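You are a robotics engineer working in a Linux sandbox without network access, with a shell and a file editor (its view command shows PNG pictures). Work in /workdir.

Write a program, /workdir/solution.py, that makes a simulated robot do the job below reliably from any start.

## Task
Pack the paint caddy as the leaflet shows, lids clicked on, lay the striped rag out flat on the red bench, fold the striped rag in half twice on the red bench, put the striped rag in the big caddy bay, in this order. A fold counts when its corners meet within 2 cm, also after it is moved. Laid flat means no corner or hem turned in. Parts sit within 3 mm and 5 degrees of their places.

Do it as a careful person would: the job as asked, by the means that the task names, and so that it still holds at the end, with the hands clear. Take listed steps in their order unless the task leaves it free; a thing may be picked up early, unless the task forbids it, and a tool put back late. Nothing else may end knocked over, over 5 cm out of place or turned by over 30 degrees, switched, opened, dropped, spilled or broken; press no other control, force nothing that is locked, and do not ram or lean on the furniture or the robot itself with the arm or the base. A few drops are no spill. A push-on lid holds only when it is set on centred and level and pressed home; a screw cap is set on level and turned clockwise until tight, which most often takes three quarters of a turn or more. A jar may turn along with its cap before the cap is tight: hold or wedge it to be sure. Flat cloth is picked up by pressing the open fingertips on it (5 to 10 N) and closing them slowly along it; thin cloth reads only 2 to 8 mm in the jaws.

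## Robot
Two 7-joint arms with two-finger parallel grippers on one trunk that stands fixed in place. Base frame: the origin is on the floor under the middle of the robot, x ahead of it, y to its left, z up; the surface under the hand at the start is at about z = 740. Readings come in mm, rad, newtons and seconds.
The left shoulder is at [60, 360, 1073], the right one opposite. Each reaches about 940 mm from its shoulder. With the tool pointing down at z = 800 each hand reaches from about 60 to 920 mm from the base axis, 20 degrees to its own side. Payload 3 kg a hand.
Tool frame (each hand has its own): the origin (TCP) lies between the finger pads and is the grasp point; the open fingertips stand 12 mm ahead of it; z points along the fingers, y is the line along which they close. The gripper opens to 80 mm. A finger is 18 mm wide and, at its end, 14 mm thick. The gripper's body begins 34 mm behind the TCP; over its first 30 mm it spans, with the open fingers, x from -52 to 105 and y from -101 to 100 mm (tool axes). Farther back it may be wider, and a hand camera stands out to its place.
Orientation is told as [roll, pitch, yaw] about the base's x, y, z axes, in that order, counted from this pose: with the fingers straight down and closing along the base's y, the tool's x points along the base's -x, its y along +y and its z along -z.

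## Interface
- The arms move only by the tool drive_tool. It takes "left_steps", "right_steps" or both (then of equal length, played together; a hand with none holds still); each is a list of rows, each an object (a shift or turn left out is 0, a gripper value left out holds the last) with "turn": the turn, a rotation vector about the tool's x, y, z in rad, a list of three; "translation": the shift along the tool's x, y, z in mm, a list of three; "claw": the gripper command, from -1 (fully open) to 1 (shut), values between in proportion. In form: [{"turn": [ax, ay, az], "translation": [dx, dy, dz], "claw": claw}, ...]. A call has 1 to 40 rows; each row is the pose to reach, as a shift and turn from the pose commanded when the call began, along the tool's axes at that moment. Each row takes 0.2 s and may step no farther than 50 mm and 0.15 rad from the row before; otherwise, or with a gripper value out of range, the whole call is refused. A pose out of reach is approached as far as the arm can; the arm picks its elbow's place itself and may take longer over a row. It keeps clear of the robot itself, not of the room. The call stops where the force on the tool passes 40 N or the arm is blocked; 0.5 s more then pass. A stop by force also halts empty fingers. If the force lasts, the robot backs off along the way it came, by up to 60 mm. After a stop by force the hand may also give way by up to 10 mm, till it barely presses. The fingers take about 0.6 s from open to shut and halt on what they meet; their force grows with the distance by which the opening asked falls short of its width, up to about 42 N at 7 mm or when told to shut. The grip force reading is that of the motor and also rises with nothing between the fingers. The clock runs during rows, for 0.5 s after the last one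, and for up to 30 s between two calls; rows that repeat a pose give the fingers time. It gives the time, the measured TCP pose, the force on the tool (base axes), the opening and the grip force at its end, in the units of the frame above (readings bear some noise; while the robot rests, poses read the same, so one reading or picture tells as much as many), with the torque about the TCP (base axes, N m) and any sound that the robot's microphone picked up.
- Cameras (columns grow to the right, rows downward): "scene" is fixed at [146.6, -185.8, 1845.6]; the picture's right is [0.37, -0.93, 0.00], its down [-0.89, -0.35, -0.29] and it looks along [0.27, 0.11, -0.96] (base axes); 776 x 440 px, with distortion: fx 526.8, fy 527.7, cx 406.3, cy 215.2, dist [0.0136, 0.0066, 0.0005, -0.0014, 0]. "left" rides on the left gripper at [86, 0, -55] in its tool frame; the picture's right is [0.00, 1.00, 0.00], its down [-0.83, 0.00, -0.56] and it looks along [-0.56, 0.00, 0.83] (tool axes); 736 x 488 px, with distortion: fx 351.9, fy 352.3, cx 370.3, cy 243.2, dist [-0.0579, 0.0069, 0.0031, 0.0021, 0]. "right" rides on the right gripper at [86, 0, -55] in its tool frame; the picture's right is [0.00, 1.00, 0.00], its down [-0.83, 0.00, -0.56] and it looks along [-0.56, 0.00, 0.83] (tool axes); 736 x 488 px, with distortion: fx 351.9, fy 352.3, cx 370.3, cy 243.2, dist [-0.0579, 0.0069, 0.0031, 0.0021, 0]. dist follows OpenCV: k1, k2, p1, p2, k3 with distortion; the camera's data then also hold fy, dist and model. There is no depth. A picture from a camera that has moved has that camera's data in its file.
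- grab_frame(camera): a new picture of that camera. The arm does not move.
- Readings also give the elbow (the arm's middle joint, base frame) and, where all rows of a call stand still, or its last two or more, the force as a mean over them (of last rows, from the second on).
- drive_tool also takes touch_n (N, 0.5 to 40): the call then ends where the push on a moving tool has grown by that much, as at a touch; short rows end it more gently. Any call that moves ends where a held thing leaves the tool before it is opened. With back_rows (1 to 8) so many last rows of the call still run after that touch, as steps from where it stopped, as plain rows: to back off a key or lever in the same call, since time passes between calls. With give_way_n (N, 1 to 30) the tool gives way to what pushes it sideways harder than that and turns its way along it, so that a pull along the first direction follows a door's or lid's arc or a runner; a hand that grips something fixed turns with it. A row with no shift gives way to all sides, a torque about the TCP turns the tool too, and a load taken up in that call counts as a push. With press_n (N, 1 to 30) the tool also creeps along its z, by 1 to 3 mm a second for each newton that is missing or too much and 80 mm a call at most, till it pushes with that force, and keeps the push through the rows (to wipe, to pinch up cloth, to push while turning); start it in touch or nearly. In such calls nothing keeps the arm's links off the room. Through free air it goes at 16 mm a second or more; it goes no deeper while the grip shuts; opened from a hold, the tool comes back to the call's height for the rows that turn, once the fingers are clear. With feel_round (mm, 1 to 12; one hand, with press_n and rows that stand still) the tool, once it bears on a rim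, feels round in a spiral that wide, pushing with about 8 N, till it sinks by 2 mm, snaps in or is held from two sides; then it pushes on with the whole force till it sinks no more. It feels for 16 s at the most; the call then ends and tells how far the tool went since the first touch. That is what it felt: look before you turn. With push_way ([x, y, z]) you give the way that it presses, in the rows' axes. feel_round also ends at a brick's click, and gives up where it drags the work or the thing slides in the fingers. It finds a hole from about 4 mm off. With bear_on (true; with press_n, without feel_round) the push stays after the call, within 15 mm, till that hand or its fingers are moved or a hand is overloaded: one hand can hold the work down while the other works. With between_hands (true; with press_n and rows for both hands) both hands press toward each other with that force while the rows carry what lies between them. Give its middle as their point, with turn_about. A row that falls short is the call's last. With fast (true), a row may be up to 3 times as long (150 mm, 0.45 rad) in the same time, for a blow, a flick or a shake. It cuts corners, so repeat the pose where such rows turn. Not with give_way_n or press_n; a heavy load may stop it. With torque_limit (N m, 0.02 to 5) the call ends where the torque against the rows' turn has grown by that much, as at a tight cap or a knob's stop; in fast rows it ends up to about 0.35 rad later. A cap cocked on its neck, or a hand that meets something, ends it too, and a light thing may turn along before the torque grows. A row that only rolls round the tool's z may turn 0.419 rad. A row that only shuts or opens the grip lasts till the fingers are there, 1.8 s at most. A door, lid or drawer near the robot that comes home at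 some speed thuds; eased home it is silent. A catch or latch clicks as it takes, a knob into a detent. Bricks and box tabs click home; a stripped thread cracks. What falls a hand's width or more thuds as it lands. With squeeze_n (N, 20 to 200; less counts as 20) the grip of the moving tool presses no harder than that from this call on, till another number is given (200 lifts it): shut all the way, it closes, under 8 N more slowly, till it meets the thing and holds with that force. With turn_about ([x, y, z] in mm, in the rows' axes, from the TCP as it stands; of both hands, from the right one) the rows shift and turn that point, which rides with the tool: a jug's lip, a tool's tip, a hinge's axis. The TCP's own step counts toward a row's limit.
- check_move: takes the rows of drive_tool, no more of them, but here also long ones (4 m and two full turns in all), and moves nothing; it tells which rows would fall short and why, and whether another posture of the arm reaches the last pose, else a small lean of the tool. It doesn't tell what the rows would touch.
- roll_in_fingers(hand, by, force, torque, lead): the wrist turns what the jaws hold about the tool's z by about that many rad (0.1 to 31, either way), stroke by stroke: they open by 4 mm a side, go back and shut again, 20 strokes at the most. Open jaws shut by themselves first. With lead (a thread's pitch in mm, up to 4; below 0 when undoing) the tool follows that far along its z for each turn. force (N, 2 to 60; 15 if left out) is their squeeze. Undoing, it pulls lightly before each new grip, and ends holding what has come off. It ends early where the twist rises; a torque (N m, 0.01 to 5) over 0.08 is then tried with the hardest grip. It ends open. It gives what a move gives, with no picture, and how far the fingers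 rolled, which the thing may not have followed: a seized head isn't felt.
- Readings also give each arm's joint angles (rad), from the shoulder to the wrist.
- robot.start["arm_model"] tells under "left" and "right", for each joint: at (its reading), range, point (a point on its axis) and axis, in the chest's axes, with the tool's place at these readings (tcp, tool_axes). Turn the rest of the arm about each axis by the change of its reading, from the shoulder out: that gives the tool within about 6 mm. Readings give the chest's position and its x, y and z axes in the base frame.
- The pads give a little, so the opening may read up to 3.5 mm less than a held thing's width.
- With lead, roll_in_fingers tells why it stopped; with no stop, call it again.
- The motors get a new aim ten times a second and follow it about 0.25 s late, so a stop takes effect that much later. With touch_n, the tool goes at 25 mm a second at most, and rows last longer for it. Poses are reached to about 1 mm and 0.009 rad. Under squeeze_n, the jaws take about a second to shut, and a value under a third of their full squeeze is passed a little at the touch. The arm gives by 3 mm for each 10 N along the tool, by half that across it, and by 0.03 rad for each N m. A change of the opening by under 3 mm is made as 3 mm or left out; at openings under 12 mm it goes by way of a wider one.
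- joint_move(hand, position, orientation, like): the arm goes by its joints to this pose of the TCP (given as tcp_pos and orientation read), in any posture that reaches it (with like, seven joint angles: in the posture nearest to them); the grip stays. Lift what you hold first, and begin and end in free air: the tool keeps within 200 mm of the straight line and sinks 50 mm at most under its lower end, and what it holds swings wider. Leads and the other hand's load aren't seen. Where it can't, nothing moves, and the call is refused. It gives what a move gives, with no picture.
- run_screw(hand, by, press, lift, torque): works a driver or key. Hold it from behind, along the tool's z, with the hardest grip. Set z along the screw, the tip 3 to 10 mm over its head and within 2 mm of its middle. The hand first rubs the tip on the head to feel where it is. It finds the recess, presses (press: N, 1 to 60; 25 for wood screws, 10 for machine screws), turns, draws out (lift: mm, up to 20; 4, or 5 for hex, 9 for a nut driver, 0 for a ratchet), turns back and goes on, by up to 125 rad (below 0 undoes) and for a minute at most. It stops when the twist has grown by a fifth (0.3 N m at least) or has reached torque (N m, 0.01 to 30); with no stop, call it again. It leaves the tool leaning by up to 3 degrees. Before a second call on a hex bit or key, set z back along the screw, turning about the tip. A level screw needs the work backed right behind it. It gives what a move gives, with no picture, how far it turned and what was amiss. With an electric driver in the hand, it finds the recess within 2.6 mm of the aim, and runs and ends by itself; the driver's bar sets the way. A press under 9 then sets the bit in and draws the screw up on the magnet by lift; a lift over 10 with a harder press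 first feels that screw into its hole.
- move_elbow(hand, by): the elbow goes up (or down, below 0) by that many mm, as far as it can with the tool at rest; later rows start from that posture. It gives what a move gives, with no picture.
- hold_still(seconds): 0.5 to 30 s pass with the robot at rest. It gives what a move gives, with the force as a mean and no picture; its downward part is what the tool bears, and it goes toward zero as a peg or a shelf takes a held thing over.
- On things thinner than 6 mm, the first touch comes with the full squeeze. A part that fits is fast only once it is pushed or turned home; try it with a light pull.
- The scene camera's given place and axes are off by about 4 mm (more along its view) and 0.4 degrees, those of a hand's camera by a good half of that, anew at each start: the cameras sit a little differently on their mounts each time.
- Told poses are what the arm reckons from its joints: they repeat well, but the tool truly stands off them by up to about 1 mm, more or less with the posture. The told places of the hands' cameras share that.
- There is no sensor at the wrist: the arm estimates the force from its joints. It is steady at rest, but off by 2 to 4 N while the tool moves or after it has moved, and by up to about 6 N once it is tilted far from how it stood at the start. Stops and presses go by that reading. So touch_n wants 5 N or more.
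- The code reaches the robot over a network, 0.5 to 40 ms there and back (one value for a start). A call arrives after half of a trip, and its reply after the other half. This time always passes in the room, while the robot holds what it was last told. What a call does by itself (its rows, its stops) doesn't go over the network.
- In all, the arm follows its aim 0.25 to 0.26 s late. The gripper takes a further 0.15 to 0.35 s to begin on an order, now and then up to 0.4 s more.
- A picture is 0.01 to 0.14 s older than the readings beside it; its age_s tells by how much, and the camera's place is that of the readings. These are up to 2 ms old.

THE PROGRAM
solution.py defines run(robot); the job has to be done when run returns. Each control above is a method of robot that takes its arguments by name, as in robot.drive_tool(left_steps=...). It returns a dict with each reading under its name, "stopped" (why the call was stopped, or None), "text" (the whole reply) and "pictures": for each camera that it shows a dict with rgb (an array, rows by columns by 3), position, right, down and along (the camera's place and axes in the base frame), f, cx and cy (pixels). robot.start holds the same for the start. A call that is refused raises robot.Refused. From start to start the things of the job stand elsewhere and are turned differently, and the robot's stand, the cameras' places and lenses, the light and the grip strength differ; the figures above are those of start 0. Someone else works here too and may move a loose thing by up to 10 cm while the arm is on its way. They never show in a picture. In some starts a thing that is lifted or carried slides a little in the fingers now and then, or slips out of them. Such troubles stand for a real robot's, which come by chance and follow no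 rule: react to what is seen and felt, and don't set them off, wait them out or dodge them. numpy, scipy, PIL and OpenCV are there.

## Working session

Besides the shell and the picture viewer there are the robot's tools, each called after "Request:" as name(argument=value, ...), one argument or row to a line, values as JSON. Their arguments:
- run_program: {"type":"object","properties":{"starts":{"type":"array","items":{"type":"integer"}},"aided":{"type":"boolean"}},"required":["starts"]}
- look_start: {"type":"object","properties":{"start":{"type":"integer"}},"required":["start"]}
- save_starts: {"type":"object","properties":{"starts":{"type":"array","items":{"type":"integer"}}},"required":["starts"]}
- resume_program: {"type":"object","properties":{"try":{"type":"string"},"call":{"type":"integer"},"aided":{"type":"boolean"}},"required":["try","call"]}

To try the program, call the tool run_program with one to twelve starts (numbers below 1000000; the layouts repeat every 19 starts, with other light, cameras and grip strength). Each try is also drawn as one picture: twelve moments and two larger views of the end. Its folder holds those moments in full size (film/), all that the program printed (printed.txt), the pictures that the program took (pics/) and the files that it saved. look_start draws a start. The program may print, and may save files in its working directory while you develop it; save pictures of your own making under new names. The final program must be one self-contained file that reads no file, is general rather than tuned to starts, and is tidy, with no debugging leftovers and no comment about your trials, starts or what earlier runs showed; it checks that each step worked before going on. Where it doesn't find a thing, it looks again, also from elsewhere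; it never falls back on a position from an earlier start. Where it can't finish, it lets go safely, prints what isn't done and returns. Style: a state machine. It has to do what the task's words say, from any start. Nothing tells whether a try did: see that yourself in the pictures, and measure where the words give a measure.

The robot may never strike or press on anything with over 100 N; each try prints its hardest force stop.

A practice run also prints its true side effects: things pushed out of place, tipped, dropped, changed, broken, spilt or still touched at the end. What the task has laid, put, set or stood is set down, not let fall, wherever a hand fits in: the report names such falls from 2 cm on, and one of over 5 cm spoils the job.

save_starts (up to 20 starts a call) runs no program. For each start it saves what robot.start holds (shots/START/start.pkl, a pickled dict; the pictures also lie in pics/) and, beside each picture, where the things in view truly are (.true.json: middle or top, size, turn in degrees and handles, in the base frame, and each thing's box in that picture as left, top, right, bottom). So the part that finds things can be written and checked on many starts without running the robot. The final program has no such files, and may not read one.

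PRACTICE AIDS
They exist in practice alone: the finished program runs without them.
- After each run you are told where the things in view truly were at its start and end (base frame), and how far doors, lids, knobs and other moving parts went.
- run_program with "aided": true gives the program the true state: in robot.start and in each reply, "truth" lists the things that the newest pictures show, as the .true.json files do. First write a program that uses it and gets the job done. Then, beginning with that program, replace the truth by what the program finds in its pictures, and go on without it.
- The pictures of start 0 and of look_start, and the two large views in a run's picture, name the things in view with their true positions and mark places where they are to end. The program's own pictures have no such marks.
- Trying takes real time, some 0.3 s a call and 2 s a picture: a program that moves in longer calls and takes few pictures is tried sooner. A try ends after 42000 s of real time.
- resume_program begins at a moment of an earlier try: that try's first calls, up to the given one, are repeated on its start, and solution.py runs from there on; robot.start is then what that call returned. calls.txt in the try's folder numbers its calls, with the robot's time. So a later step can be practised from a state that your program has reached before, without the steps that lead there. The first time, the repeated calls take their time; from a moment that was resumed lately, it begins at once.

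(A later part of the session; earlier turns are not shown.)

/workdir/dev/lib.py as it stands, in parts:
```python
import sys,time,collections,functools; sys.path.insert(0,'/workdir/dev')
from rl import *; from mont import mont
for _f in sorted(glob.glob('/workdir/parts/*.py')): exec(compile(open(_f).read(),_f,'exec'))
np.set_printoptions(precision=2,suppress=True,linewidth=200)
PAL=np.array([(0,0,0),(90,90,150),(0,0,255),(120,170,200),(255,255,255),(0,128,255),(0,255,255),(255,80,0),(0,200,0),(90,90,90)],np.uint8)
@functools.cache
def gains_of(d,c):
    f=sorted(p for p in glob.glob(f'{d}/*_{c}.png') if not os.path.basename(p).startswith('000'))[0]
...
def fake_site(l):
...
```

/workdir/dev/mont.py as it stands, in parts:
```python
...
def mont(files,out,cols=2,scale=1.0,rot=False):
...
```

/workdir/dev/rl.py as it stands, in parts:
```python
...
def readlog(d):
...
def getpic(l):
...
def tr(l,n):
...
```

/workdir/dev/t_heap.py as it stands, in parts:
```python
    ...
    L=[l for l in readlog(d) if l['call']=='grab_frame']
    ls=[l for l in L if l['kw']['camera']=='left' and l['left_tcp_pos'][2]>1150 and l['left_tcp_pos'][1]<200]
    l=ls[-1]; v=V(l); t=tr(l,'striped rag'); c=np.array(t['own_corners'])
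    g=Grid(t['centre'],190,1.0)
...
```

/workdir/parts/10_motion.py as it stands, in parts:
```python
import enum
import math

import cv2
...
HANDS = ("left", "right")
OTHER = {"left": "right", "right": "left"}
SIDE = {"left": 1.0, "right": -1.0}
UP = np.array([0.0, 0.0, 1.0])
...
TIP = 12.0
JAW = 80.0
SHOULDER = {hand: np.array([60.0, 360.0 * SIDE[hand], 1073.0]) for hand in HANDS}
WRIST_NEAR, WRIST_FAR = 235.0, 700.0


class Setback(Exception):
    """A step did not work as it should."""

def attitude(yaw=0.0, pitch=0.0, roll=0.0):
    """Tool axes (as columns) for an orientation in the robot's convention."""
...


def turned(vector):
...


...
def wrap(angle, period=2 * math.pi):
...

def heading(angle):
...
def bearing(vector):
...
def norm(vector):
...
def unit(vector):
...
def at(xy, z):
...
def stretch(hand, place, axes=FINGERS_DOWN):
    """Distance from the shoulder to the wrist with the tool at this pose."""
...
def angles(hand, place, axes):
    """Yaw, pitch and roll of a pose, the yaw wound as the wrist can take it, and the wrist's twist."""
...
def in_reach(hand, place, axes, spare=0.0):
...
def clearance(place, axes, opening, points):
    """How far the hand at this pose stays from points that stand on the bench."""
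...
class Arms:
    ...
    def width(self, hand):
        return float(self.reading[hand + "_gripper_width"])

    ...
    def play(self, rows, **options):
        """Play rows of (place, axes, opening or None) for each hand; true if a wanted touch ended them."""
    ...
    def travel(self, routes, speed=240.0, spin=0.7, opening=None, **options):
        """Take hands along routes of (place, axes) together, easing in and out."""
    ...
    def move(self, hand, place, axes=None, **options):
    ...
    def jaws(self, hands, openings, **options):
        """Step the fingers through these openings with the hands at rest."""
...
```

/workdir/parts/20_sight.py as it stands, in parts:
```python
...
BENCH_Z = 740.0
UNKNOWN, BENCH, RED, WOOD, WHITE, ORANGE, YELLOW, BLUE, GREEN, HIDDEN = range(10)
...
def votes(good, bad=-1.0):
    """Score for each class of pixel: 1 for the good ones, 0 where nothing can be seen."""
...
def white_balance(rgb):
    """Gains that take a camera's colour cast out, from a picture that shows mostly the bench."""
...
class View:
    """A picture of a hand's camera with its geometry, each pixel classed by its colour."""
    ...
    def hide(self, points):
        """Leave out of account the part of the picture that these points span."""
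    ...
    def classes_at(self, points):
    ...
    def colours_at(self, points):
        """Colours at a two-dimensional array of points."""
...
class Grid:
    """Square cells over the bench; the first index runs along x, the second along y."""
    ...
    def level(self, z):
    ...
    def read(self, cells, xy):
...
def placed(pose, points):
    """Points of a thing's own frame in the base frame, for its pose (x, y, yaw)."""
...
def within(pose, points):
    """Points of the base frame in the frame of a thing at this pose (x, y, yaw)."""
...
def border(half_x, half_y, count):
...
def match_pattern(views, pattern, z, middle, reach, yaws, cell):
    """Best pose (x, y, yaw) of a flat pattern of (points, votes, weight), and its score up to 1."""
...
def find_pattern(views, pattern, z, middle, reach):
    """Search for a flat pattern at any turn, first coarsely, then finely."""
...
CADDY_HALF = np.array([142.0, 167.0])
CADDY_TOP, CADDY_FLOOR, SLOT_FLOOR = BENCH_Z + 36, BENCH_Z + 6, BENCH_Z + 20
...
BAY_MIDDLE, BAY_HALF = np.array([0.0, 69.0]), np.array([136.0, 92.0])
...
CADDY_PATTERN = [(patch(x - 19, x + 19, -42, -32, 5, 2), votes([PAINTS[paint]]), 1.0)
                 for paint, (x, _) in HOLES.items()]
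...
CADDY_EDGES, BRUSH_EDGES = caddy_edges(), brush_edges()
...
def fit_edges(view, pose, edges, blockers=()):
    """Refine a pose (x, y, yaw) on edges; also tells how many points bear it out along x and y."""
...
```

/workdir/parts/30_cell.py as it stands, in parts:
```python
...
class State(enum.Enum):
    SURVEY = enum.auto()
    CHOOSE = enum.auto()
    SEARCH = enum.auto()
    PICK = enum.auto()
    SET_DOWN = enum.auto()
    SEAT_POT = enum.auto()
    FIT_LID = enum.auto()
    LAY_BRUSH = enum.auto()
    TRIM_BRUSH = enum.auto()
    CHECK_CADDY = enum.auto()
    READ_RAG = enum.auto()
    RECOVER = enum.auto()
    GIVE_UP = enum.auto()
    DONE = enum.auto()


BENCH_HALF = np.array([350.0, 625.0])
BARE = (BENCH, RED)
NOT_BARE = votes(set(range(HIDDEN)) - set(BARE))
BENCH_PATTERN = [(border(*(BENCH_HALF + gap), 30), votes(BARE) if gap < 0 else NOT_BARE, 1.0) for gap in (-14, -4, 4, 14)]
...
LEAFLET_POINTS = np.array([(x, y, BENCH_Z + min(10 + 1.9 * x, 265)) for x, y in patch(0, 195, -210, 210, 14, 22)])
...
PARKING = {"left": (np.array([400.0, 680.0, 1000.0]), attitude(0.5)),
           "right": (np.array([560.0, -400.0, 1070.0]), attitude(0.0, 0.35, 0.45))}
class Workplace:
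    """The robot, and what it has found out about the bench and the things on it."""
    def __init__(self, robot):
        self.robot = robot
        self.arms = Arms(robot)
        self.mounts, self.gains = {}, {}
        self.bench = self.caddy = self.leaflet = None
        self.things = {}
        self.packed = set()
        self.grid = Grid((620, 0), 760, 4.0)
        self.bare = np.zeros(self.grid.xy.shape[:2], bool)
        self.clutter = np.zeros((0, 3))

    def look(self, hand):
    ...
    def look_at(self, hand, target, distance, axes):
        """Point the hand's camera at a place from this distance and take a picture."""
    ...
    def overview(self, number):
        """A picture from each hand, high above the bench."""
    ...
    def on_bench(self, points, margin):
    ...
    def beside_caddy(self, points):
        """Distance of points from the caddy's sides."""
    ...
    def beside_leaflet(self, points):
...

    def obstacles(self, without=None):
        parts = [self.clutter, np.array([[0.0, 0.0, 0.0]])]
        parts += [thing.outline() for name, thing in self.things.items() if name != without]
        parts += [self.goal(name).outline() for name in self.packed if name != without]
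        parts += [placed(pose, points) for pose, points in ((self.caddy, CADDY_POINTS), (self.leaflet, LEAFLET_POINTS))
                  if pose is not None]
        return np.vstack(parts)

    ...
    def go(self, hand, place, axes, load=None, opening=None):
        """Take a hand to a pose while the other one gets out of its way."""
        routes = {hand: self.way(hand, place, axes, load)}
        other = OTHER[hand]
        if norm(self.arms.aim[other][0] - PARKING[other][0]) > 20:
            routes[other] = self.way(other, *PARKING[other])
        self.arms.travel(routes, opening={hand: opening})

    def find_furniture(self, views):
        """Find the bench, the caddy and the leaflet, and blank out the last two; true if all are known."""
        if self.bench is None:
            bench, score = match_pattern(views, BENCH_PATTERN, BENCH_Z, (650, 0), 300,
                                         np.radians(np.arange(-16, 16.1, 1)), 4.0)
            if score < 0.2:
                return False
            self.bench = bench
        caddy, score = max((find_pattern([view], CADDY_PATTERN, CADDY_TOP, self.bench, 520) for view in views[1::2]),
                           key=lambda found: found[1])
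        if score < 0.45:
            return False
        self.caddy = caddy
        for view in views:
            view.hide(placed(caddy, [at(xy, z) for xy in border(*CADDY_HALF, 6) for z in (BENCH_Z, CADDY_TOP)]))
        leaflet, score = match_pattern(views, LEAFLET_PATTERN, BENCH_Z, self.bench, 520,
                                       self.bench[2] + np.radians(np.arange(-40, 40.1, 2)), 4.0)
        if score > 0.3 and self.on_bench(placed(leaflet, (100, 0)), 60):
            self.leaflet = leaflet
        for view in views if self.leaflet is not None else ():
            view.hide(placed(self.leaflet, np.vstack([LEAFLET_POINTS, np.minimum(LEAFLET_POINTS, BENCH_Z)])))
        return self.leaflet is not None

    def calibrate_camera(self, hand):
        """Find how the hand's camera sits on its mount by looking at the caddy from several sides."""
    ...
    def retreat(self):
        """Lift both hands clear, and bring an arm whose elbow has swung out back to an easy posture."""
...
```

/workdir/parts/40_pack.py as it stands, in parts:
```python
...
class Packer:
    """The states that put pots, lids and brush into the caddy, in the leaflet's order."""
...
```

View /workdir/view/a.png

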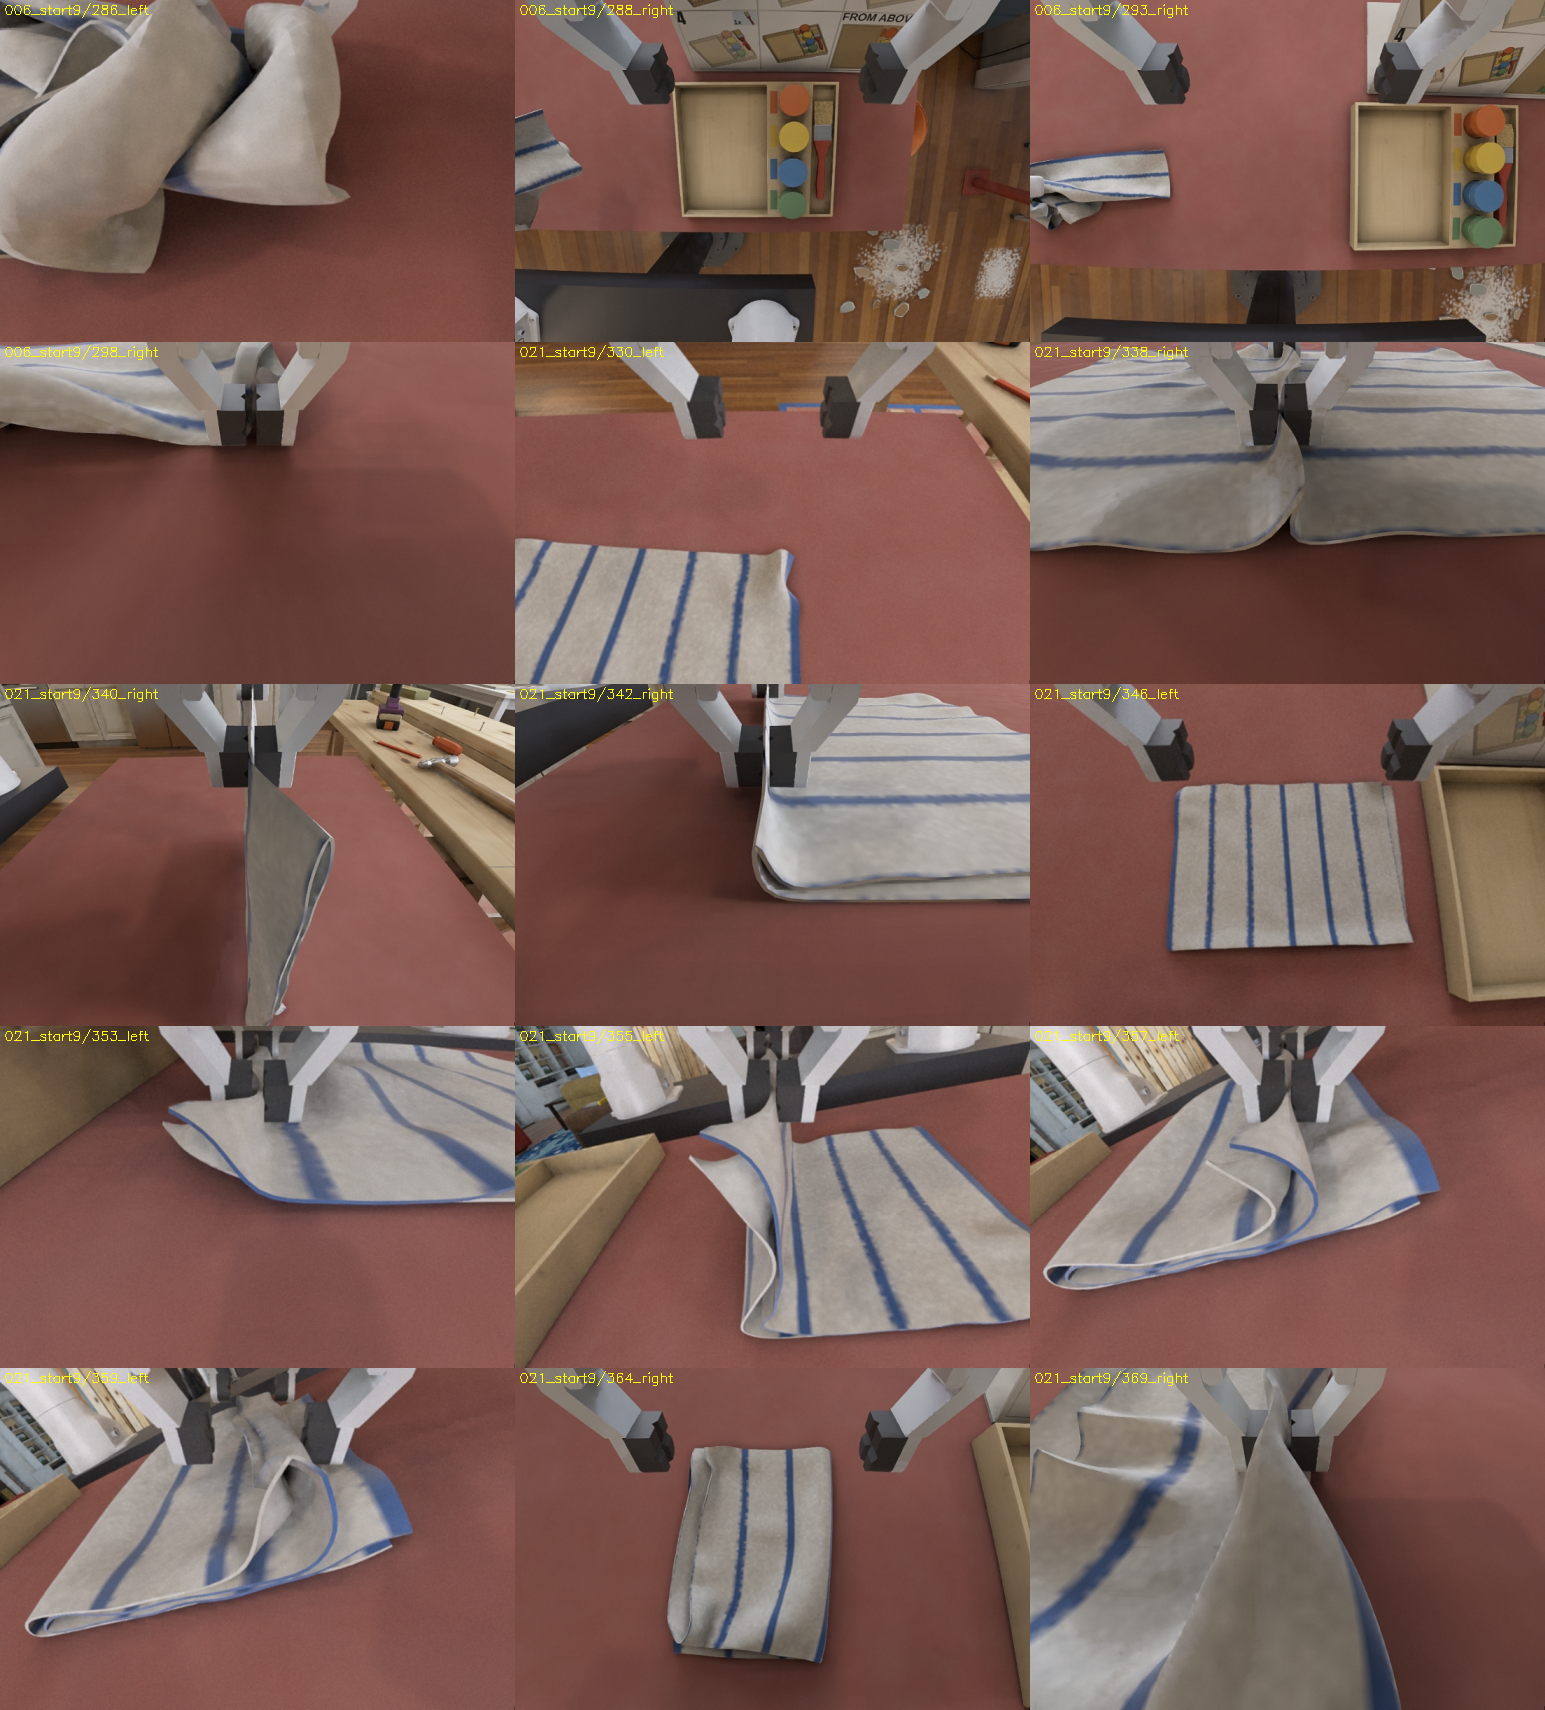

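```bash
cd /workdir
cat > parts/45_cloth.py <<'EOF'


# ---------------------------------------------------------------- seeing the rag

RAG_LONG, RAG_SHORT = 420.0, 284.0
QUADRANTS = np.array([(-1, -1), (1, -1), (1, 1), (-1, 1)])


def tint(colours, channel):
    """How far red outweighs another channel."""
    return (colours[..., 0] - colours[..., channel]) / (colours[..., 0] + colours[..., channel] + 1e-3)


class Outline:
    """The rag's shape from above: of the cells that look like cloth, the patch with the most stripes."""

    def __init__(self, grid, cloth, blue, shown):
        blobs, count = ndimage.label(ndimage.binary_opening(cloth & shown, np.ones((2, 2))))
        striped = ndimage.sum_labels(blue & (blobs > 0), blobs, np.arange(count + 1)) * grid.cell ** 2
        if striped.max() < 150:
            raise Setback("the rag is not to be seen")
        self.grid = grid
        self.mask = ndimage.binary_fill_holes(blobs == striped.argmax())
        self.blue = blue & self.mask
        contours = cv2.findContours(self.mask.astype(np.uint8), cv2.RETR_EXTERNAL, cv2.CHAIN_APPROX_NONE)[0]
        cells = tuple(max(contours, key=len)[:, 0, ::-1].T)
        self.points = grid.xy[cells]
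        self.cut = ndimage.binary_dilation(~shown, iterations=3)[cells]
        self.middle = grid.xy[self.mask].mean(axis=0)
        self.area = self.mask.sum() * grid.cell ** 2

    def corners(self, yaw=None):
        """Where its four straightened sides meet, in the order of QUADRANTS for a frame at about this yaw.

        Without a yaw, the frame's y runs along the longer sides.
        """
        middle, size, degrees = cv2.minAreaRect(self.points.astype(np.float32))
        turn = math.radians(degrees) + (math.pi / 2 if size[0] > size[1] else 0.0)
        turn = wrap(turn, math.pi) if yaw is None else yaw + wrap(turn - yaw, math.pi / 2)
        lines = []
        for angle in turn + np.arange(-2, 2) * math.pi / 2:
            out, along = within(np.array([*middle, angle]), self.points).T
            side = (out > out.max() - 30) & (abs(along) < 0.85 * along.max())
            slope, offset = least_squares(lambda line: line[0] * along[side] + line[1] - out[side] if side.any() else 0,
                                          (0.0, out.max() - 3), loss="soft_l1").x
            normal = heading(angle) - np.clip(slope, -0.3, 0.3) * heading(angle + math.pi / 2)
            lines.append([*normal, normal @ middle + offset + self.grid.cell / 2])
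        meeting = np.stack([lines, np.roll(lines, -1, axis=0)], axis=1)
        return np.linalg.solve(meeting[..., :2], meeting[..., 2:])[..., 0]

    def gaps(self, spots):
        """How far the outline stays from each of these spots."""
        return np.linalg.norm(self.points - spots[:, None], axis=2).min(axis=1)

    def near(self, spot, reach):
        return np.linalg.norm(self.grid.xy - spot, axis=2) < reach

    def inward(self, tip):
        return unit(self.grid.xy[self.mask & self.near(tip, 45)].mean(axis=0) - tip)

    def tips(self):
        """Where the outline comes to a point, those most like a corner first."""
        disc = cv2.getStructuringElement(cv2.MORPH_ELLIPSE, (int(22 / self.grid.cell) * 2 + 1,) * 2).astype(np.float32)
        filled = self.grid.read(cv2.filter2D(self.mask.astype(np.float32), -1, disc / disc.sum()), self.points)
        pointed = (filled == ndimage.minimum_filter1d(filled, 31, mode="wrap")) & (filled < 0.47)
        pointed &= ~ndimage.maximum_filter1d(self.cut, 9, mode="wrap")
        merit = np.linalg.norm(self.points - self.middle, axis=1) / 1500 - filled
        return self.points[pointed][np.argsort(-merit[pointed])]

    def stripes(self, spot, reach):
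        """The direction of the stripes near a spot; they run along the rag's long sides."""
        slope_x, slope_y = np.gradient(cv2.GaussianBlur(self.blue.astype(np.float32), (0, 0), 1.5))
        return heading(np.angle(((slope_x + 1j * slope_y)[self.near(spot, reach)] ** 2).sum()) / 2 + math.pi / 2)

    def pattern(self, frame, reach):
        """A pattern, in this frame, by which to find again the part of the outline near the frame's y axis."""
        local = within(frame, self.grid.xy)
        depth = ndimage.distance_transform_edt(self.mask) + ndimage.distance_transform_edt(~self.mask)
        band = (depth * self.grid.cell < 9) & (abs(local[..., 0]) < reach)
        return [(local[band & self.mask][::3], NOT_BARE, 1.0), (local[band & ~self.mask][::3], votes(BARE), 1.0)]


def side_lengths(corners):
    """Lengths of the two sides along x, and of the two along y."""
    return np.linalg.norm(np.roll(corners, -1, axis=0) - corners, axis=1).reshape(2, 2).T


def between(right, left):
    """The frame midway between two spots whose y axis runs from the first to the second."""
    return np.array([*(right + left)[:2] / 2, wrap(bearing(left - right) - math.pi / 2)])


def rag_on_bench(site, views):
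    grid = Grid(site.bench, 640, 2.0)
    cells = grid.level(BENCH_Z + 3)
    seen = np.array([view.classes_at(cells) for view in views])
    redness = np.array([tint(view.colours_at(cells), 1) for view in views])
    shown = (seen != HIDDEN) & site.on_bench(cells, 8)
    if not np.isin(seen[shown], BARE).any():
        raise Setback("the bench is not to be seen")
    bare = shown & (redness > 0.58 * np.median(redness[shown & np.isin(seen, BARE)]))
    return Outline(grid, ~bare.any(axis=0), (seen == BLUE).any(axis=0), shown.any(axis=0))


def rag_in_bay(site, view):
    grid = Grid(placed(site.caddy, BAY_MIDDLE), 260, 1.5)
    cells = grid.level(CADDY_FLOOR + 5)
    seen, warmth = view.classes_at(cells), tint(view.colours_at(cells), 2)
    rim = placed(site.caddy, [[at(BAY_MIDDLE + xy, CADDY_TOP) for xy in border(*(BAY_HALF + 3), 20)]])
    return Outline(grid, warmth < 0.72 * np.median(tint(view.colours_at(rim), 2)), seen == BLUE, seen != HIDDEN)
EOF
cat > parts/50_rag.py <<'EOF'


# ---------------------------------------------------------------- handling the rag
# Work with both hands is planned in a frame that has the left hand on its +y side. A lane is such a frame on
# free bench; a path lists (distance still to go along its x, height of the hands).

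PINCH_Z, CLEAR_Z = BENCH_Z + 19, BENCH_Z + 290
TRAIL_PATH = [(550, 1255), (490, 1230), (90, 830), (0, 800)]
SPAN_PATH = [(300, 1020), (280, 990), (80, 800), (0, 765)]
SPREAD_PATH = [(340, 1045), (290, 1015), (70, 800), (0, 762)]
HALVE_PATH = [(275, 970), (205, 935), (25, 785), (0, 765)]
# Into the bay: (y in the caddy's frame, height, roll of the hand).
STOW_PATH = [(289, 762, 0.0), (239, 790, -0.25), (184, 815, -0.45), (114, 815, -0.45), (60, 790, -0.25), (15, 774, -0.3)]
CORNER_GRIP = np.array([16.0, 13.0])
HEM_GRIP, HEM_OPENING, HEM_ANCHOR, HEM_SHORT, HEM_ROLL, HEM_Z, HEM_MIDDLE = 20.0, 46.0, 0.0, 27.0, -0.4, 778.0, -5.0


def pair(gap, lean=0.0, roll=0.0):
    """Both hands back to back on a frame's y axis, closing along its x."""
    return {hand: (np.array([0, SIDE[hand] * gap / 2, 0]),
                   turned([0, roll, 0]) @ attitude(-SIDE[hand] * math.pi / 2, -lean)) for hand in HANDS}


def shifted(poses, frame, shift):
    """Poses of hands, given in a frame and shifted in it, in the base frame."""
    return {hand: (placed(frame, place + shift), turned(UP * frame[2]) @ axes) for hand, (place, axes) in poses.items()}


def subframe(frame, x, y, yaw=0.0):
    return np.array([*placed(frame, (x, y)), frame[2] + yaw])


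def hem_frames(half):
    """Frames on the hem that the second fold lifts and on the hem that it is laid on."""
    return [subframe(half, HEM_MIDDLE, side * RAG_SHORT / 2, -math.pi / 2) for side in (-1, 1)]


class Folder:
    """The states that lay the rag out flat, fold it twice and put it in the big bay."""

    def __init__(self, site):
        self.site, self.arms = site, site.arms
        self.spot = self.outline = self.frame = None
        self.way = 1.0
        self.tips = []
        self.hangs = self.spreads = 0
        self.done = 0

    # -- looking

    def blanked(self, hand, view):
        """A hand's picture without the caddy, the leaflet and the other arm."""
        self.site.hide_caddy(view)
        self.site.hide_leaflet(view)
        place, axes = self.arms.pose(OTHER[hand])
        hull = place + HAND_HULL @ axes.T
        view.hide(hull)
        view.hide(np.vstack([hull[-4:], hull[-4:] - hull[-4:].mean(axis=0) + self.arms.reading[OTHER[hand] + "_elbow"]]))
        return view

    def see(self, hand, spot, distance):
        """The rag's outline near a spot; where part of it is out of sight, the hand looks again from elsewhere."""
        views = []
        for yaw in (0.0, 0.6, -0.6):
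            target = at(spot + 0.15 * distance * heading(yaw), BENCH_Z)
            views.append(self.blanked(hand, self.site.look_at(hand, target, distance, attitude(yaw, 0.5))))
            self.outline = rag_on_bench(self.site, views)
            spot = self.spot = self.outline.middle
            if self.site.busy or not self.outline.cut.any():
                break
        return self.outline

    # -- planning and moving

    def can_pinch(self, poses):
        points = self.site.obstacles()
        return all(in_reach(hand, place, axes, 4) and clearance(place, axes, 46, points) > 2
                   for hand, (place, axes) in poses.items())

    def lane(self, footprint, stations, yaws):
        """A frame in which a footprint lies on free bench and the hands can take their stations.

        The first of the yaws, and a place in line with the bay, are preferred.
        """
        site = self.site
        spots = Grid(site.bench, 640, 12.0).xy.reshape(-1, 2)
        spots = np.pad(spots[site.room(spots) > 0], ((0, 0), (0, 1)))
        best, least = None, np.inf
        for yaw in yaws:
            turn = np.array([0, 0, yaw])
            covered = spots[:, None, :2] + placed(turn, footprint)
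            margins = [site.room(covered).min(axis=1) - 12]
            for hand, (place, axes) in [pose for poses in stations for pose in shifted(poses, turn, 0).items()]:
                span = stretch(hand, spots + place, axes)
                room = site.above_furniture(spots[:, None] + place + HAND_HULL @ axes.T).min(axis=1)
                margins.append(np.min([WRIST_FAR - span, span - WRIST_NEAR, room - 2], axis=0))
            cost = np.exp(-np.maximum(margins, 0) / 20).sum(axis=0) + 0.6 * abs(yaw - yaws[0])
            cost += abs(within(site.caddy, covered.mean(axis=1))[:, 0]) / 500
            cost[np.min(margins, axis=0) < 0] = np.inf
            if cost.min() < least:
                best, least = np.array([*spots[cost.argmin(), :2], yaw]), cost.min()
        if best is None:
            raise Setback("there is no room for the rag on the bench")
        return best

    def follow(self, stations, **options):
        return self.arms.travel({hand: [poses[hand] for poses in stations] for hand in stations[0]}, **options)

    def grips(self, frame):
        """The poses of the hands that hold the rag, in a frame and without their heights."""
        return {hand: (at(within(frame, self.arms.aim[hand][0]), 0), turned(-UP * frame[2]) @ self.arms.aim[hand][1])
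                for hand in self.site.busy}

    def closing_in(self, frame, gap, lean):
        """Stations high over a frame that take the hands from side by side to close together on its y axis."""
        return [shifted(pair(gap + share * (320 - gap), lean), subframe(frame, 0, 0, -share * frame[2]), (0, 0, CLEAR_Z))
                for share in (1.0, 0.75, 0.5, 0.25, 0.0)]

    def approach(self, poses, opening):
        routes = {hand: self.site.way(hand, place + 90 * UP, axes) for hand, (place, axes) in poses.items()}
        self.arms.travel(routes, opening=opening)

    def close_in(self, frame, gap, lean, opening):
        stations = self.closing_in(frame, gap, lean)
        self.arms.travel({hand: self.site.way(hand, *pose) for hand, pose in stations[0].items()}, opening=opening)
        self.follow(stations[1:])

    def pinch(self, poses, opening, anchor=(0, 0)):
        """Press the open fingertips on the cloth and close them; a finger on the anchor's side stays where it is."""
        arms = self.arms
        self.follow([shifted(poses, np.zeros(3), 22 * UP)], opening=opening)
        self.follow([poses], touch_n=10)
        arms.jaws(list(poses), [opening] * 3, press_n=7.5)
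        gaps = [*np.linspace(opening, 13, int(opening / 7))[1:], 0, 0, 0, 0]
        lagging = [opening, *gaps[:-4], 8, 5, 5]
        self.site.busy += list(poses)
        arms.play({hand: [(arms.aim[hand][0] + at(anchor, 0) * (opening - lag) / 2, axes, gap)
                          for gap, lag in zip(gaps, lagging)] for hand, (_, axes) in poses.items()}, press_n=7.5)
        self.check_hold()

    def holds(self, hand):
        return 0.7 < self.arms.width(hand) < 25

    def check_hold(self):
        for hand in self.site.busy:
            if not self.holds(hand):
                raise Setback(f"the rag is not in the {hand} hand")

    def carry(self, frame, lane, start, rise):
        """Lift the rag off a frame by some height and take it, turning with it, to its start in a lane."""
        grips = self.grips(frame)
        hand, goal = self.site.busy[0], subframe(lane, start[0], 0)
        turn = angles(hand, *shifted(grips, lane, start)[hand])[0][0] - angles(hand, *self.arms.aim[hand])[0][0]
        goal[2] = frame[2] + turn + wrap(goal[2] - frame[2] - turn)
        self.follow([shifted(grips, frame + share * (goal - frame), (0, 0, rise + share * (start[2] - rise)))
                     for share in np.linspace(0, 1, 7)], speed=180)
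        self.check_hold()

    def drape(self, frame, way, path, size, yaws, rise, later=(), taut=False):
        """Let the rag hang from the hands, and lay it down by drawing it along a free lane; gives the lane."""
        shifts_ = [np.array([-way * togo, 0, z]) for togo, z in path]
        footprint = border(size[0] / 2, size[1] / 2, 9) + (way * (20 - size[0] / 2), 0)
        stations = [shifted(self.grips(frame), np.zeros(3), shift) for shift in shifts_]
        lane = self.lane(footprint, stations + list(later), yaws)
        self.spot = placed(lane, footprint.mean(axis=0))
        self.carry(frame, lane, shifts_[0], rise)
        if taut:
            self.pull_taut()
        grips = self.grips(subframe(lane, shifts_[0][0], 0))
        self.follow([shifted(grips, lane, shift) for shift in shifts_[1:]], speed=140)
        self.check_hold()
        return lane

    def pull_taut(self):
        arms = self.arms
        apart = unit(at(arms.aim["left"][0] - arms.aim["right"][0], 0))

        def spread(by, **options):
            return self.follow([{hand: (place + SIDE[hand] * apart * by / 2, axes)
                                 for hand, (place, axes) in arms.aim.items()}], **options)

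        spread(-8)
        if not spread(50, speed=10, touch_n=5):
            raise Setback("the rag's edge does not come taut")
        spread(-6)

    def let_go(self, opening=40, exits=((0, 0, 90),)):
        arms, hands = self.arms, self.site.busy
        self.site.busy = []
        arms.jaws(hands, [opening])
        self.follow([{hand: (arms.aim[hand][0] + step, arms.aim[hand][1]) for hand in hands} for step in exits], speed=90)

    def set_aside(self):
        """Put down on free bench whatever of the rag the hands hold."""
        places = [self.arms.aim[hand][0] for hand in HANDS[::-1] if hand in self.site.busy]
        frame = between(*places) if len(places) == 2 else at(places[0], 0)
        height = max(places[0][2], BENCH_Z + 150)
        self.drape(frame, -1, [(60, height), (0, BENCH_Z + 45)], (260, 400), (0.0, -0.5, 0.5), height)
        self.let_go(JAW)

    # -- laying it flat

    def read_rag(self):
        """See how the rag lies, and go on from there."""
        site = self.site
        site.clutter, self.done = np.zeros((0, 3)), 0
        if "left" not in site.mounts:
            site.mounts["left"] = np.zeros(6)
            site.calibrate_camera("left")
        if self.spot is None:
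            views = [self.blanked(hand, view) for hand, view in zip(HANDS, site.overview(self.hangs + 1))]
            self.spot = rag_on_bench(site, views).middle
        outline = self.see("left", self.spot, 470)
        corners = outline.corners()
        gaps, (short, long) = outline.gaps(corners), side_lengths(corners)
        if (abs(short - RAG_SHORT).max() < 13 and abs(long - RAG_LONG).max() < 15 and gaps.max() < 12
                and outline.area > 0.94 * RAG_LONG * RAG_SHORT):
            self.done = 1
            return State.FOLD_ONCE
        for way, ends, length in sorted([(1, [1, 2], long[0]), (-1, [0, 3], long[1])], key=lambda e: gaps[e[1]].max()):
            poses = shifted(pair(length - 2 * CORNER_GRIP[1]), between(*corners[ends]), (-way * CORNER_GRIP[0], 0, PINCH_Z))
            if (self.spreads < 3 and outline.area > 0.7 * RAG_LONG * RAG_SHORT and abs(length - RAG_LONG) < 20
                    and gaps[ends].max() < 12 and self.can_pinch(poses)):
                self.approach(poses, 40)
                self.pinch(poses, 40)
                self.way = way
                return State.SPREAD_RAG
        self.tips = outline.tips()
        return State.HANG_RAG

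    def tip_grip(self, depth):
        """A hand and its pose for pinching one of the rag's tips, and the way that tip points."""
        for hand in HANDS:
            for tip in self.tips:
                outward = bearing(-self.outline.inward(tip))
                place = at(tip - depth * heading(outward), PINCH_Z)
                for lean, spin in itertools.product((0.0, -0.15, 0.15, -0.3, 0.3), (-2, -1, -3, 2, 1, 3)):
                    poses = {hand: (place, attitude(outward + spin * math.pi / 4, lean))}
                    if self.can_pinch(poses):
                        return hand, poses, outward
        raise Setback("the rag is out of reach")

    def hang_rag(self):
        """Lift the rag by a tip and trail it onto the bench: what hangs lowest, and lies last, is a corner."""
        site, arms = self.site, self.arms
        self.hangs, self.spreads = self.hangs + 1, 0
        depth, opening = (19, 40) if self.hangs % 3 else (45, 28)
        hand, poses, outward = self.tip_grip(depth)
        place, axes = poses[hand]
        site.go(hand, place + 100 * UP, axes, opening=opening)
        self.pinch(poses, opening)
        if hand == "right":
            self.set_aside()
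            return State.READ_RAG
        facing = np.clip(wrap(bearing(axes[:, 1]) - outward + 0.8) - 0.8, -2.6, 0.9)
        frame = at(place, bearing(axes[:, 1]) - facing)
        tail = {h: (np.array([-450, 0, PINCH_Z]), attitude(-math.pi / 2 * (h == "left"))) for h in HANDS}
        lane = self.drape(frame, 1, TRAIL_PATH, (500, 200), np.radians([90, 75, 105, 60, 120]), BENCH_Z + 170, [tail])
        outline = self.see("right", placed(lane, (-370, 0)), 380)
        self.tips = outline.points[[within(lane, outline.points)[:, 0].argmin()]]
        if norm(self.tips[0] - lane[:2]) > 410:
            return State.SPAN_RAG
        arms.move(hand, at(arms.aim[hand][0], BENCH_Z + 40))
        self.let_go(JAW)
        return State.HANG_RAG

    def span_rag(self):
        """Hold the rag by two opposite corners and lay it so that a long edge from the right hand lies on top."""
        arms, outline, tip = self.arms, self.outline, self.tips[0]
        axis = unit(arms.aim["left"][0][:2] - tip)
        stripes = outline.stripes(tip + 50 * axis, 70)
        way = math.copysign(1, wrap(bearing(stripes) - bearing(axis), math.pi))
        inward = outline.inward(tip)
        poses = {"right": (at(tip + 20 * inward, PINCH_Z), attitude(bearing(inward) + way * 0.7))}
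        if not self.can_pinch(poses):
            raise Setback("the rag's corner is out of reach")
        self.approach(poses, 40)
        self.pinch(poses, 40)
        frame = between(arms.aim["right"][0], arms.aim["left"][0])
        peak = {"left": (np.array([-way * 225, 105, PINCH_Z]), attitude(way * 0.6 - math.pi / 2))}
        lane = self.drape(frame, way, SPAN_PATH, (250, 500), np.radians([0, 12, -12, 24, -24]), BENCH_Z + 200, [peak])
        self.site.busy = ["left"]
        self.let_go(60)
        self.site.busy = ["right"]
        held = arms.aim["right"][0][:2]
        expected = held + (RAG_LONG - 12) * heading(lane[2] + math.pi / 2 + way * 0.6)
        peaks = [peak for peak in self.see("left", expected, 330).tips()
                 if abs(norm(peak - held) - RAG_LONG + 18) < 28 and norm(peak - expected) < 140]
        if not peaks:
            raise Setback("the rag's next corner is not to be seen")
        frame = between(held, peaks[0])
        grip = (way * CORNER_GRIP[0], norm(peaks[0] - held) / 2 - CORNER_GRIP[1], PINCH_Z)
        poses = shifted({"left": pair(0)["left"]}, frame, grip)
        if not self.can_pinch(poses):
            raise Setback("the rag's next corner is out of reach")
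        self.approach(poses, 40)
        self.pinch(poses, 40)
        self.way = -way
        return State.SPREAD_RAG

    def spread_rag(self):
        """Held by the two corners of a long edge, the rag hangs open and can be laid out."""
        self.spreads += 1
        frame = between(self.arms.aim["right"][0], self.arms.aim["left"][0])
        halving = shifted(pair(190, 0.25), np.array([-self.way * 125, 0, -math.pi / 2]), (0, 0, PINCH_Z))
        self.drape(frame, self.way, SPREAD_PATH, (RAG_SHORT + 10, RAG_LONG), np.radians([8, 0, 16, 24, 32]),
                   BENCH_Z + 220, [halving], taut=True)
        self.let_go()
        return State.READ_RAG

    # -- folding it and putting it away

    def fold_once(self):
        """Lift the rag by its short middle line, so that its halves hang together, and lay it down so."""
        corners = self.outline.corners()
        frame = between(corners[[0, 3]].mean(axis=0), corners[[1, 2]].mean(axis=0))
        frame[2] = wrap(frame[2] + 0.35, math.pi) - 0.35
        poses = shifted(pair(190, 0.25), frame, (0, 0, PINCH_Z + 1))
        if not self.can_pinch(poses):
            self.tips = self.outline.tips()
            return State.HANG_RAG
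        self.close_in(frame, 190, 0.25, 40)
        self.pinch(poses, 40)
        lifted, target = hem_frames(np.array([RAG_LONG / 4 - 12, 0, 0]))
        later = [shifted(pair(130, 0.3), lifted, (-HEM_GRIP, 0, PINCH_Z)),
                 shifted(pair(130, 0.3, HEM_ROLL), target, (-15, 0, HEM_Z + 40))]
        lane = self.drape(frame, -1, HALVE_PATH, (RAG_LONG / 2 + 10, RAG_SHORT), np.radians(np.arange(2, 51, 6)),
                          HALVE_PATH[0][1], later)
        self.let_go()
        corners = self.see("left", self.spot, 340).corners(lane[2])
        depths, widths = side_lengths(corners)
        if abs(depths - RAG_LONG / 2).max() > 14 or abs(widths - RAG_SHORT).max() > 20:
            raise Setback("the corners of the first fold do not meet")
        self.frame, self.done = between(corners[:2].mean(axis=0), corners[2:].mean(axis=0)), 2
        return State.FOLD_TWICE

    def fold_twice(self):
        """Take both layers by the hem next to the caddy and lay it over on the opposite one."""
        arms = self.arms
        lifted, target = hem_frames(self.frame)
        poses = shifted(pair(130, 0.3), lifted, (HEM_ANCHOR * HEM_OPENING / 2 - HEM_GRIP, 0, PINCH_Z + 3))
        self.close_in(lifted, 130, 0.3, HEM_OPENING)
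        self.pinch(poses, HEM_OPENING, -HEM_ANCHOR * heading(lifted[2]))
        start, low = between(arms.aim["right"][0], arms.aim["left"][0]), arms.aim["left"][0][2]

        def arc(shares):
            goal = subframe(target, HEM_SHORT, 0)
            goal[2] = start[2] + wrap(goal[2] - start[2])
            self.follow([shifted(pair(130, 0.3, HEM_ROLL * min(1.0, 1.2 * share)), start + share * (goal - start),
                                 (0, 0, low + share * (HEM_Z - low) + 95 * math.sin(math.pi * share)))
                         for share in shares], speed=120)
            self.check_hold()

        arc(np.arange(1, 6) / 10)
        views = [self.site.look(hand) for hand in HANDS]
        found, score = match_pattern(views, self.outline.pattern(target, 60), BENCH_Z + 3, target, 30,
                                     target[2] + np.radians(np.arange(-4, 4.1, 1)), 1.0)
        target = found if score > 0.4 else target
        arc(np.arange(6, 11) / 10)
        onward = at(-heading(target[2]), 0)
        self.let_go(36, [30 * onward + 12 * UP, 42 * onward + 60 * UP])
        self.follow(self.closing_in(subframe(target, 70, 0), 130, 0.3)[::-1])
        corners = self.see("left", placed(target, (70, 0)), 280).corners(self.frame[2])
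        lengths, widths = side_lengths(corners)
        if abs(lengths - RAG_LONG / 2).max() > 25 or abs(widths - RAG_SHORT / 2).max() > 20:
            raise Setback("the corners of the second fold do not meet")
        self.frame, self.done = at(corners[:2].mean(axis=0), bearing(corners[1] - corners[0])), 3
        return State.STOW_RAG

    def stow_rag(self):
        """Draw the folded rag by its crease over the caddy's side, so that its layers never hang free."""
        site, arms, frame = self.site, self.arms, self.frame
        site.find_caddy_from_above()
        poses = shifted({"right": (np.zeros(3), attitude())}, frame, (0, 8, PINCH_Z + 3))
        self.approach(poses, 44)
        self.pinch(poses, 44, heading(frame[2] + math.pi / 2))
        lined_up = (0.6 * STOW_PATH[0][0] + 0.4 * within(site.caddy, frame[:2])[1], *STOW_PATH[0][1:])
        stations = [shifted({"right": (np.zeros(3), attitude(0, 0, roll))}, site.caddy, (0, y, z))
                    for y, z, roll in [lined_up] + STOW_PATH]
        self.follow([{"right": (at(arms.aim["right"][0], lined_up[1]), arms.aim["right"][1])}] + stations, speed=70)
        self.check_hold()
        onward = at(heading(site.caddy[2] - math.pi / 2), 0)
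        arms.move("right", arms.aim["right"][0] + 4 * onward - 9 * UP, touch_n=8)
        self.let_go(26, [3 * onward + 15 * UP, 10 * onward + 50 * UP])
        return State.CHECK_BAY

    def check_bay(self):
        site = self.site
        self.outline = rag_in_bay(site, site.find_caddy_from_above())
        self.done = 4
        return State.DONE

    def recover(self):
        """After a setback: put the rag down if it is still held, rise clear and look for it anew."""
        site = self.site
        empty = [hand for hand in site.busy if not self.holds(hand)]
        site.busy = [hand for hand in site.busy if hand not in empty]
        for hand in empty:
            self.arms.travel({hand: site.way(hand, *PARKING[hand])}, opening=JAW)
        if site.busy and max(self.arms.place(hand)[2] for hand in site.busy) < BENCH_Z + 50:
            self.let_go()
        elif site.busy:
            self.set_aside()
        site.retreat()
        self.spot = None
        return State.READ_RAG
EOF
python3 - <<'EOF'
import re
p='/workdir/parts/30_cell.py'; s=open(p).read()
s=s.replace("""    READ_RAG = enum.auto()
""","""    READ_RAG = enum.auto()
    HANG_RAG = enum.auto()
    SPAN_RAG = enum.auto()
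    SPREAD_RAG = enum.auto()
    FOLD_ONCE = enum.auto()
    FOLD_TWICE = enum.auto()
    STOW_RAG = enum.auto()
    CHECK_BAY = enum.auto()
""")
s=s.replace("""        self.packed = set()
""","""        self.packed = set()
        self.busy = []
""")
s=s.replace("""    def obstacles(self, without=None):""","""    def room(self, points):
        \"\"\"Distance of points from the bench's edges, the caddy and the leaflet.\"\"\"
        inside = (BENCH_HALF - abs(within(self.bench, points)[..., :2])).min(axis=-1)
        return np.min([inside, self.beside_caddy(points), self.beside_leaflet(points)], axis=0)

    def above_furniture(self, points):
        \"\"\"How well points in space keep clear of the caddy and the leaflet.\"\"\"
        return np.minimum(np.maximum(self.beside_caddy(points), 2 * (points[..., 2] - CADDY_TOP)),
                          np.maximum(self.beside_leaflet(points), points[..., 2] - LEAFLET_POINTS[:, 2].max()) - 10)

    def obstacles(self, without=None):""")
s=s.replace("""        if norm(self.arms.aim[other][0] - PARKING[other][0]) > 20:""","""        if other not in self.busy and norm(self.arms.aim[other][0] - PARKING[other][0]) > 20:""")
s=s.replace("""while the other one gets out of its way.""","""while the other one, unless it holds the rag, gets out of its way.""")
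s=s.replace("""            view.hide(placed(caddy, [at(xy, z) for xy in border(*CADDY_HALF, 6) for z in (BENCH_Z, CADDY_TOP)]))
""","""            self.hide_caddy(view)
""")
s=s.replace("""            view.hide(placed(self.leaflet, np.vstack([LEAFLET_POINTS, np.minimum(LEAFLET_POINTS, BENCH_Z)])))
        return self.leaflet is not None
""","""            self.hide_leaflet(view)
        return self.leaflet is not None

    def hide_caddy(self, view):
        view.hide(placed(self.caddy, [at(xy, z) for xy in border(*CADDY_HALF, 6) for z in (BENCH_Z, CADDY_TOP)]))

    def hide_leaflet(self, view):
        view.hide(placed(self.leaflet, np.vstack([LEAFLET_POINTS, np.minimum(LEAFLET_POINTS, BENCH_Z)])))

    def find_caddy_from_above(self):
        \"\"\"Look down into the big bay and note where the caddy is; gives the picture.\"\"\"
        for distance in (330, 430):
            view = self.look_at("right", at(placed(self.caddy, BAY_MIDDLE + (50, 0)), CADDY_FLOOR), distance,
                                attitude(self.caddy[2], 0.5))
            pose, score = find_pattern([view], CADDY_PATTERN, CADDY_TOP, self.caddy, 130)
            if score > 0.3:
                self.caddy = fit_edges(view, pose, CADDY_EDGES)[0]
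                return view
        raise Setback("the caddy is not to be seen")
""")
open(p,'w').write(s)
p='/workdir/parts/10_motion.py'; s=open(p).read()
s=s.replace("import enum\n","import enum\nimport itertools\n")
s=s.replace("""WRIST_NEAR, WRIST_FAR = 235.0, 700.0
""","""WRIST_NEAR, WRIST_FAR = 235.0, 700.0
HAND_HULL = np.array([(x, side * y, z) for x, y, z in (
    (0, 36, TIP), (-52, 101, -34), (40, 101, -34), (108, 30, -34), (-85, 85, -100), (85, 85, -100),
    (-85, 85, -250), (85, 85, -250)) for side in (-1, 1)])
""")
open(p,'w').write(s)
EOF
cat > parts/90_main.py <<'EOF'


# ---------------------------------------------------------------- the job

RAG_STEPS = ("laid out flat", "folded once", "folded twice", "in the big bay")


def run(robot):
    site = Workplace(robot)
    packer, folder = Packer(site), Folder(site)
    packing = {State.SURVEY: packer.survey, State.CHOOSE: packer.choose, State.SEARCH: packer.search,
               State.PICK: packer.pick, State.SET_DOWN: packer.set_down, State.SEAT_POT: packer.seat_pot,
               State.FIT_LID: packer.fit_lid, State.LAY_BRUSH: packer.lay_brush, State.TRIM_BRUSH: packer.trim_brush,
               State.CHECK_CADDY: packer.check_caddy, State.RECOVER: packer.recover}
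    folding = {State.READ_RAG: folder.read_rag, State.HANG_RAG: folder.hang_rag, State.SPAN_RAG: folder.span_rag,
               State.SPREAD_RAG: folder.spread_rag, State.FOLD_ONCE: folder.fold_once,
               State.FOLD_TWICE: folder.fold_twice, State.STOW_RAG: folder.stow_rag,
               State.CHECK_BAY: folder.check_bay, State.RECOVER: folder.recover}
    state = State.SURVEY
    for steps, patience in ((packing, 10), (folding, 3)):
        setbacks = 0
        while state in steps:
            print("==", state.name, packer.name if steps is packing else "")
            try:
                state = steps[state]()
            except (Setback, robot.Refused) as trouble:
                print(f"SETBACK {state.name}: {trouble}")
                setbacks += 1
                state = State.RECOVER if setbacks < patience else State.GIVE_UP
            if folder.hangs > 5:
                state = State.GIVE_UP
EOF
cat > dev/t_rag.py <<'EOF'
from lib import *
M={'right': np.array([-2.45, 1.81, 1.15, -3.16e-03, -5.5e-03, -1.19e-03]), 'left': np.array([1.43, .44, 1.94, -3.18e-03, 1.4e-03, -5.04e-03])}
ims=[]
for r,n in (('007',294),('007',310),('006',293),('008',None),('021',346),('021',364),('022',None)):
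    L=[l for l in readlog(f'/workdir/runs/{r}_start9') if 'png' in l and l['kw']['camera']!='scene']
    ls=[l for l in L if n and f'/{n}_' in l['png']] or ([l for l in L if l['left_tcp_pos'][2]>1000 and l['left_gripper_width']>70] if r=='008' else L[-1:])
    for l in ls:
        site=fake_site(l); site.bench = np.array([670., -75, 0]); site.caddy = np.array([515., -349, 0]); site.leaflet = np.array([682., -428, 0])
        f=Folder(site); h=l['kw']['camera']; pic=getpic(l)
        v=View(pic,l[h+'_gripper_width'],M[h],white_balance(pic['rgb'])); t0=time.time()
        o=rag_in_bay(site,v) if r=='022' else rag_on_bench(site,[f.blanked(h,v)])
        c=o.corners(); t=tr(l,'striped rag')
        print(r,n,round(time.time()-t0,2),o.area/420/284,o.cut.mean(),side_lengths(c).tolist(),o.gaps(c),'\n ',c.round().tolist(),t['own_corners'])
        im=(np.clip(v.colours_at(o.grid.level(743)),0,1)*255).astype(np.uint8)[...,::-1].copy()
        ix=lambda p:tuple(int(k) for k in np.round((p-o.grid.origin)/o.grid.cell)[::-1])
        for p,k in zip(o.points,o.cut): im[ix(p)[::-1]]=(255,0,255) if k else (0,255,0)
        for k,p in enumerate(o.tips()): cv2.putText(im,str(k),ix(p),0,.4,(0,255,255)); cv2.line(im,ix(p),ix(p+20*o.inward(p)),(0,0,0))
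        s=o.stripes(o.middle,70); cv2.line(im,ix(o.middle-30*s),ix(o.middle+30*s),(0,0,255))
        j,i=ix(o.middle); i=max(i,150);j=max(j,150); ims.append(im[i-150:i+150,j-150:j+150][::-1,::-1])
mont(ims,'/workdir/view/a.png',4,1.25)
EOF
cd dev && python3 t_rag.py
```

```text
007 294 0.16 0.5884641180415828 0.09596928982725528 [[202.2341904899768, 215.9654908240865], [418.7423413036933, 462.36997277339884]] [ 26.33  99.19   4.51 102.78] 
  [[482.0, -33.0], [672.0, 34.0], [559.0, 437.0], [345.0, 409.0]] [[531.0, -32.0, 741.0], [516.0, 204.0, 741.0], [516.0, 460.0, 787.0], [515.0, 283.0, 741.0]]
007 310 0.13 0.6297451374916163 0.0 [[221.12893777137316, 226.64613033466267], [321.23001963192655, 449.9581194313258]] [ 1.23 57.86 46.52  0.9 ] 
  [[430.0, -70.0], [640.0, 1.0], [625.0, 322.0], [405.0, 379.0]] [[428.0, -85.0, 753.0], [648.0, 90.0, 741.0], [408.0, 415.0, 741.0], [638.0, 252.0, 748.0]]
006 293 0.11 0.2654258886653253 0.1802030456852792 [[89.27880057123032, 146.24908792985465], [249.25060983152213, 285.3892459184642]] [3.56 6.8  0.09 1.71] 
  [[490.0, 183.0], [577.0, 203.0], [548.0, 451.0], [402.0, 455.0]] [[493.0, 470.0, 781.0], [435.0, 417.0, 742.0], [485.0, 205.0, 741.0], [569.0, 198.0, 751.0]]
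021 346 0.11 0.5390342052313883 0.12915851272015655 [[217.9086062121811, 218.210522221267], [304.2025241759229, 298.72552018539324]] [ 2.14 33.45 28.5   2.38] 
  [[434.0, -138.0], [652.0, -140.0], [648.0, 164.0], [430.0, 161.0]] [[639.0, 163.0, 741.0], [642.0, -119.0, 757.0], [644.0, -136.0, 747.0], [640.0, 156.0, 742.0]]
021 364 0.11 0.2887994634473508 0.03314917127071823 [[159.11204384363, 156.05968595994], [218.49691908790294, 222.71250263167911]] [ 5.65  1.74 13.47  4.8 ] 
  [[644.0, -13.0], [647.0, 146.0], [429.0, 162.0], [422.0, 7.0]] [[638.0, 146.0, 741.0], [643.0, 144.0, 746.0], [637.0, 130.0, 757.0], [641.0, 139.0, 741.0]]
022 None 0.03 0.046875 0.0 [[78.66473373895425, 60.43775510307665], [78.99119613732641, 88.06730805944326]] [12.33 15.33  6.18 11.38] 
  [[451.0, -496.0], [529.0, -497.0], [514.0, -420.0], [455.0, -408.0]] [[614.0, -189.0, 751.0], [613.0, -189.0, 753.0], [611.0, -210.0, 762.0], [614.0, -189.0, 749.0]]
```

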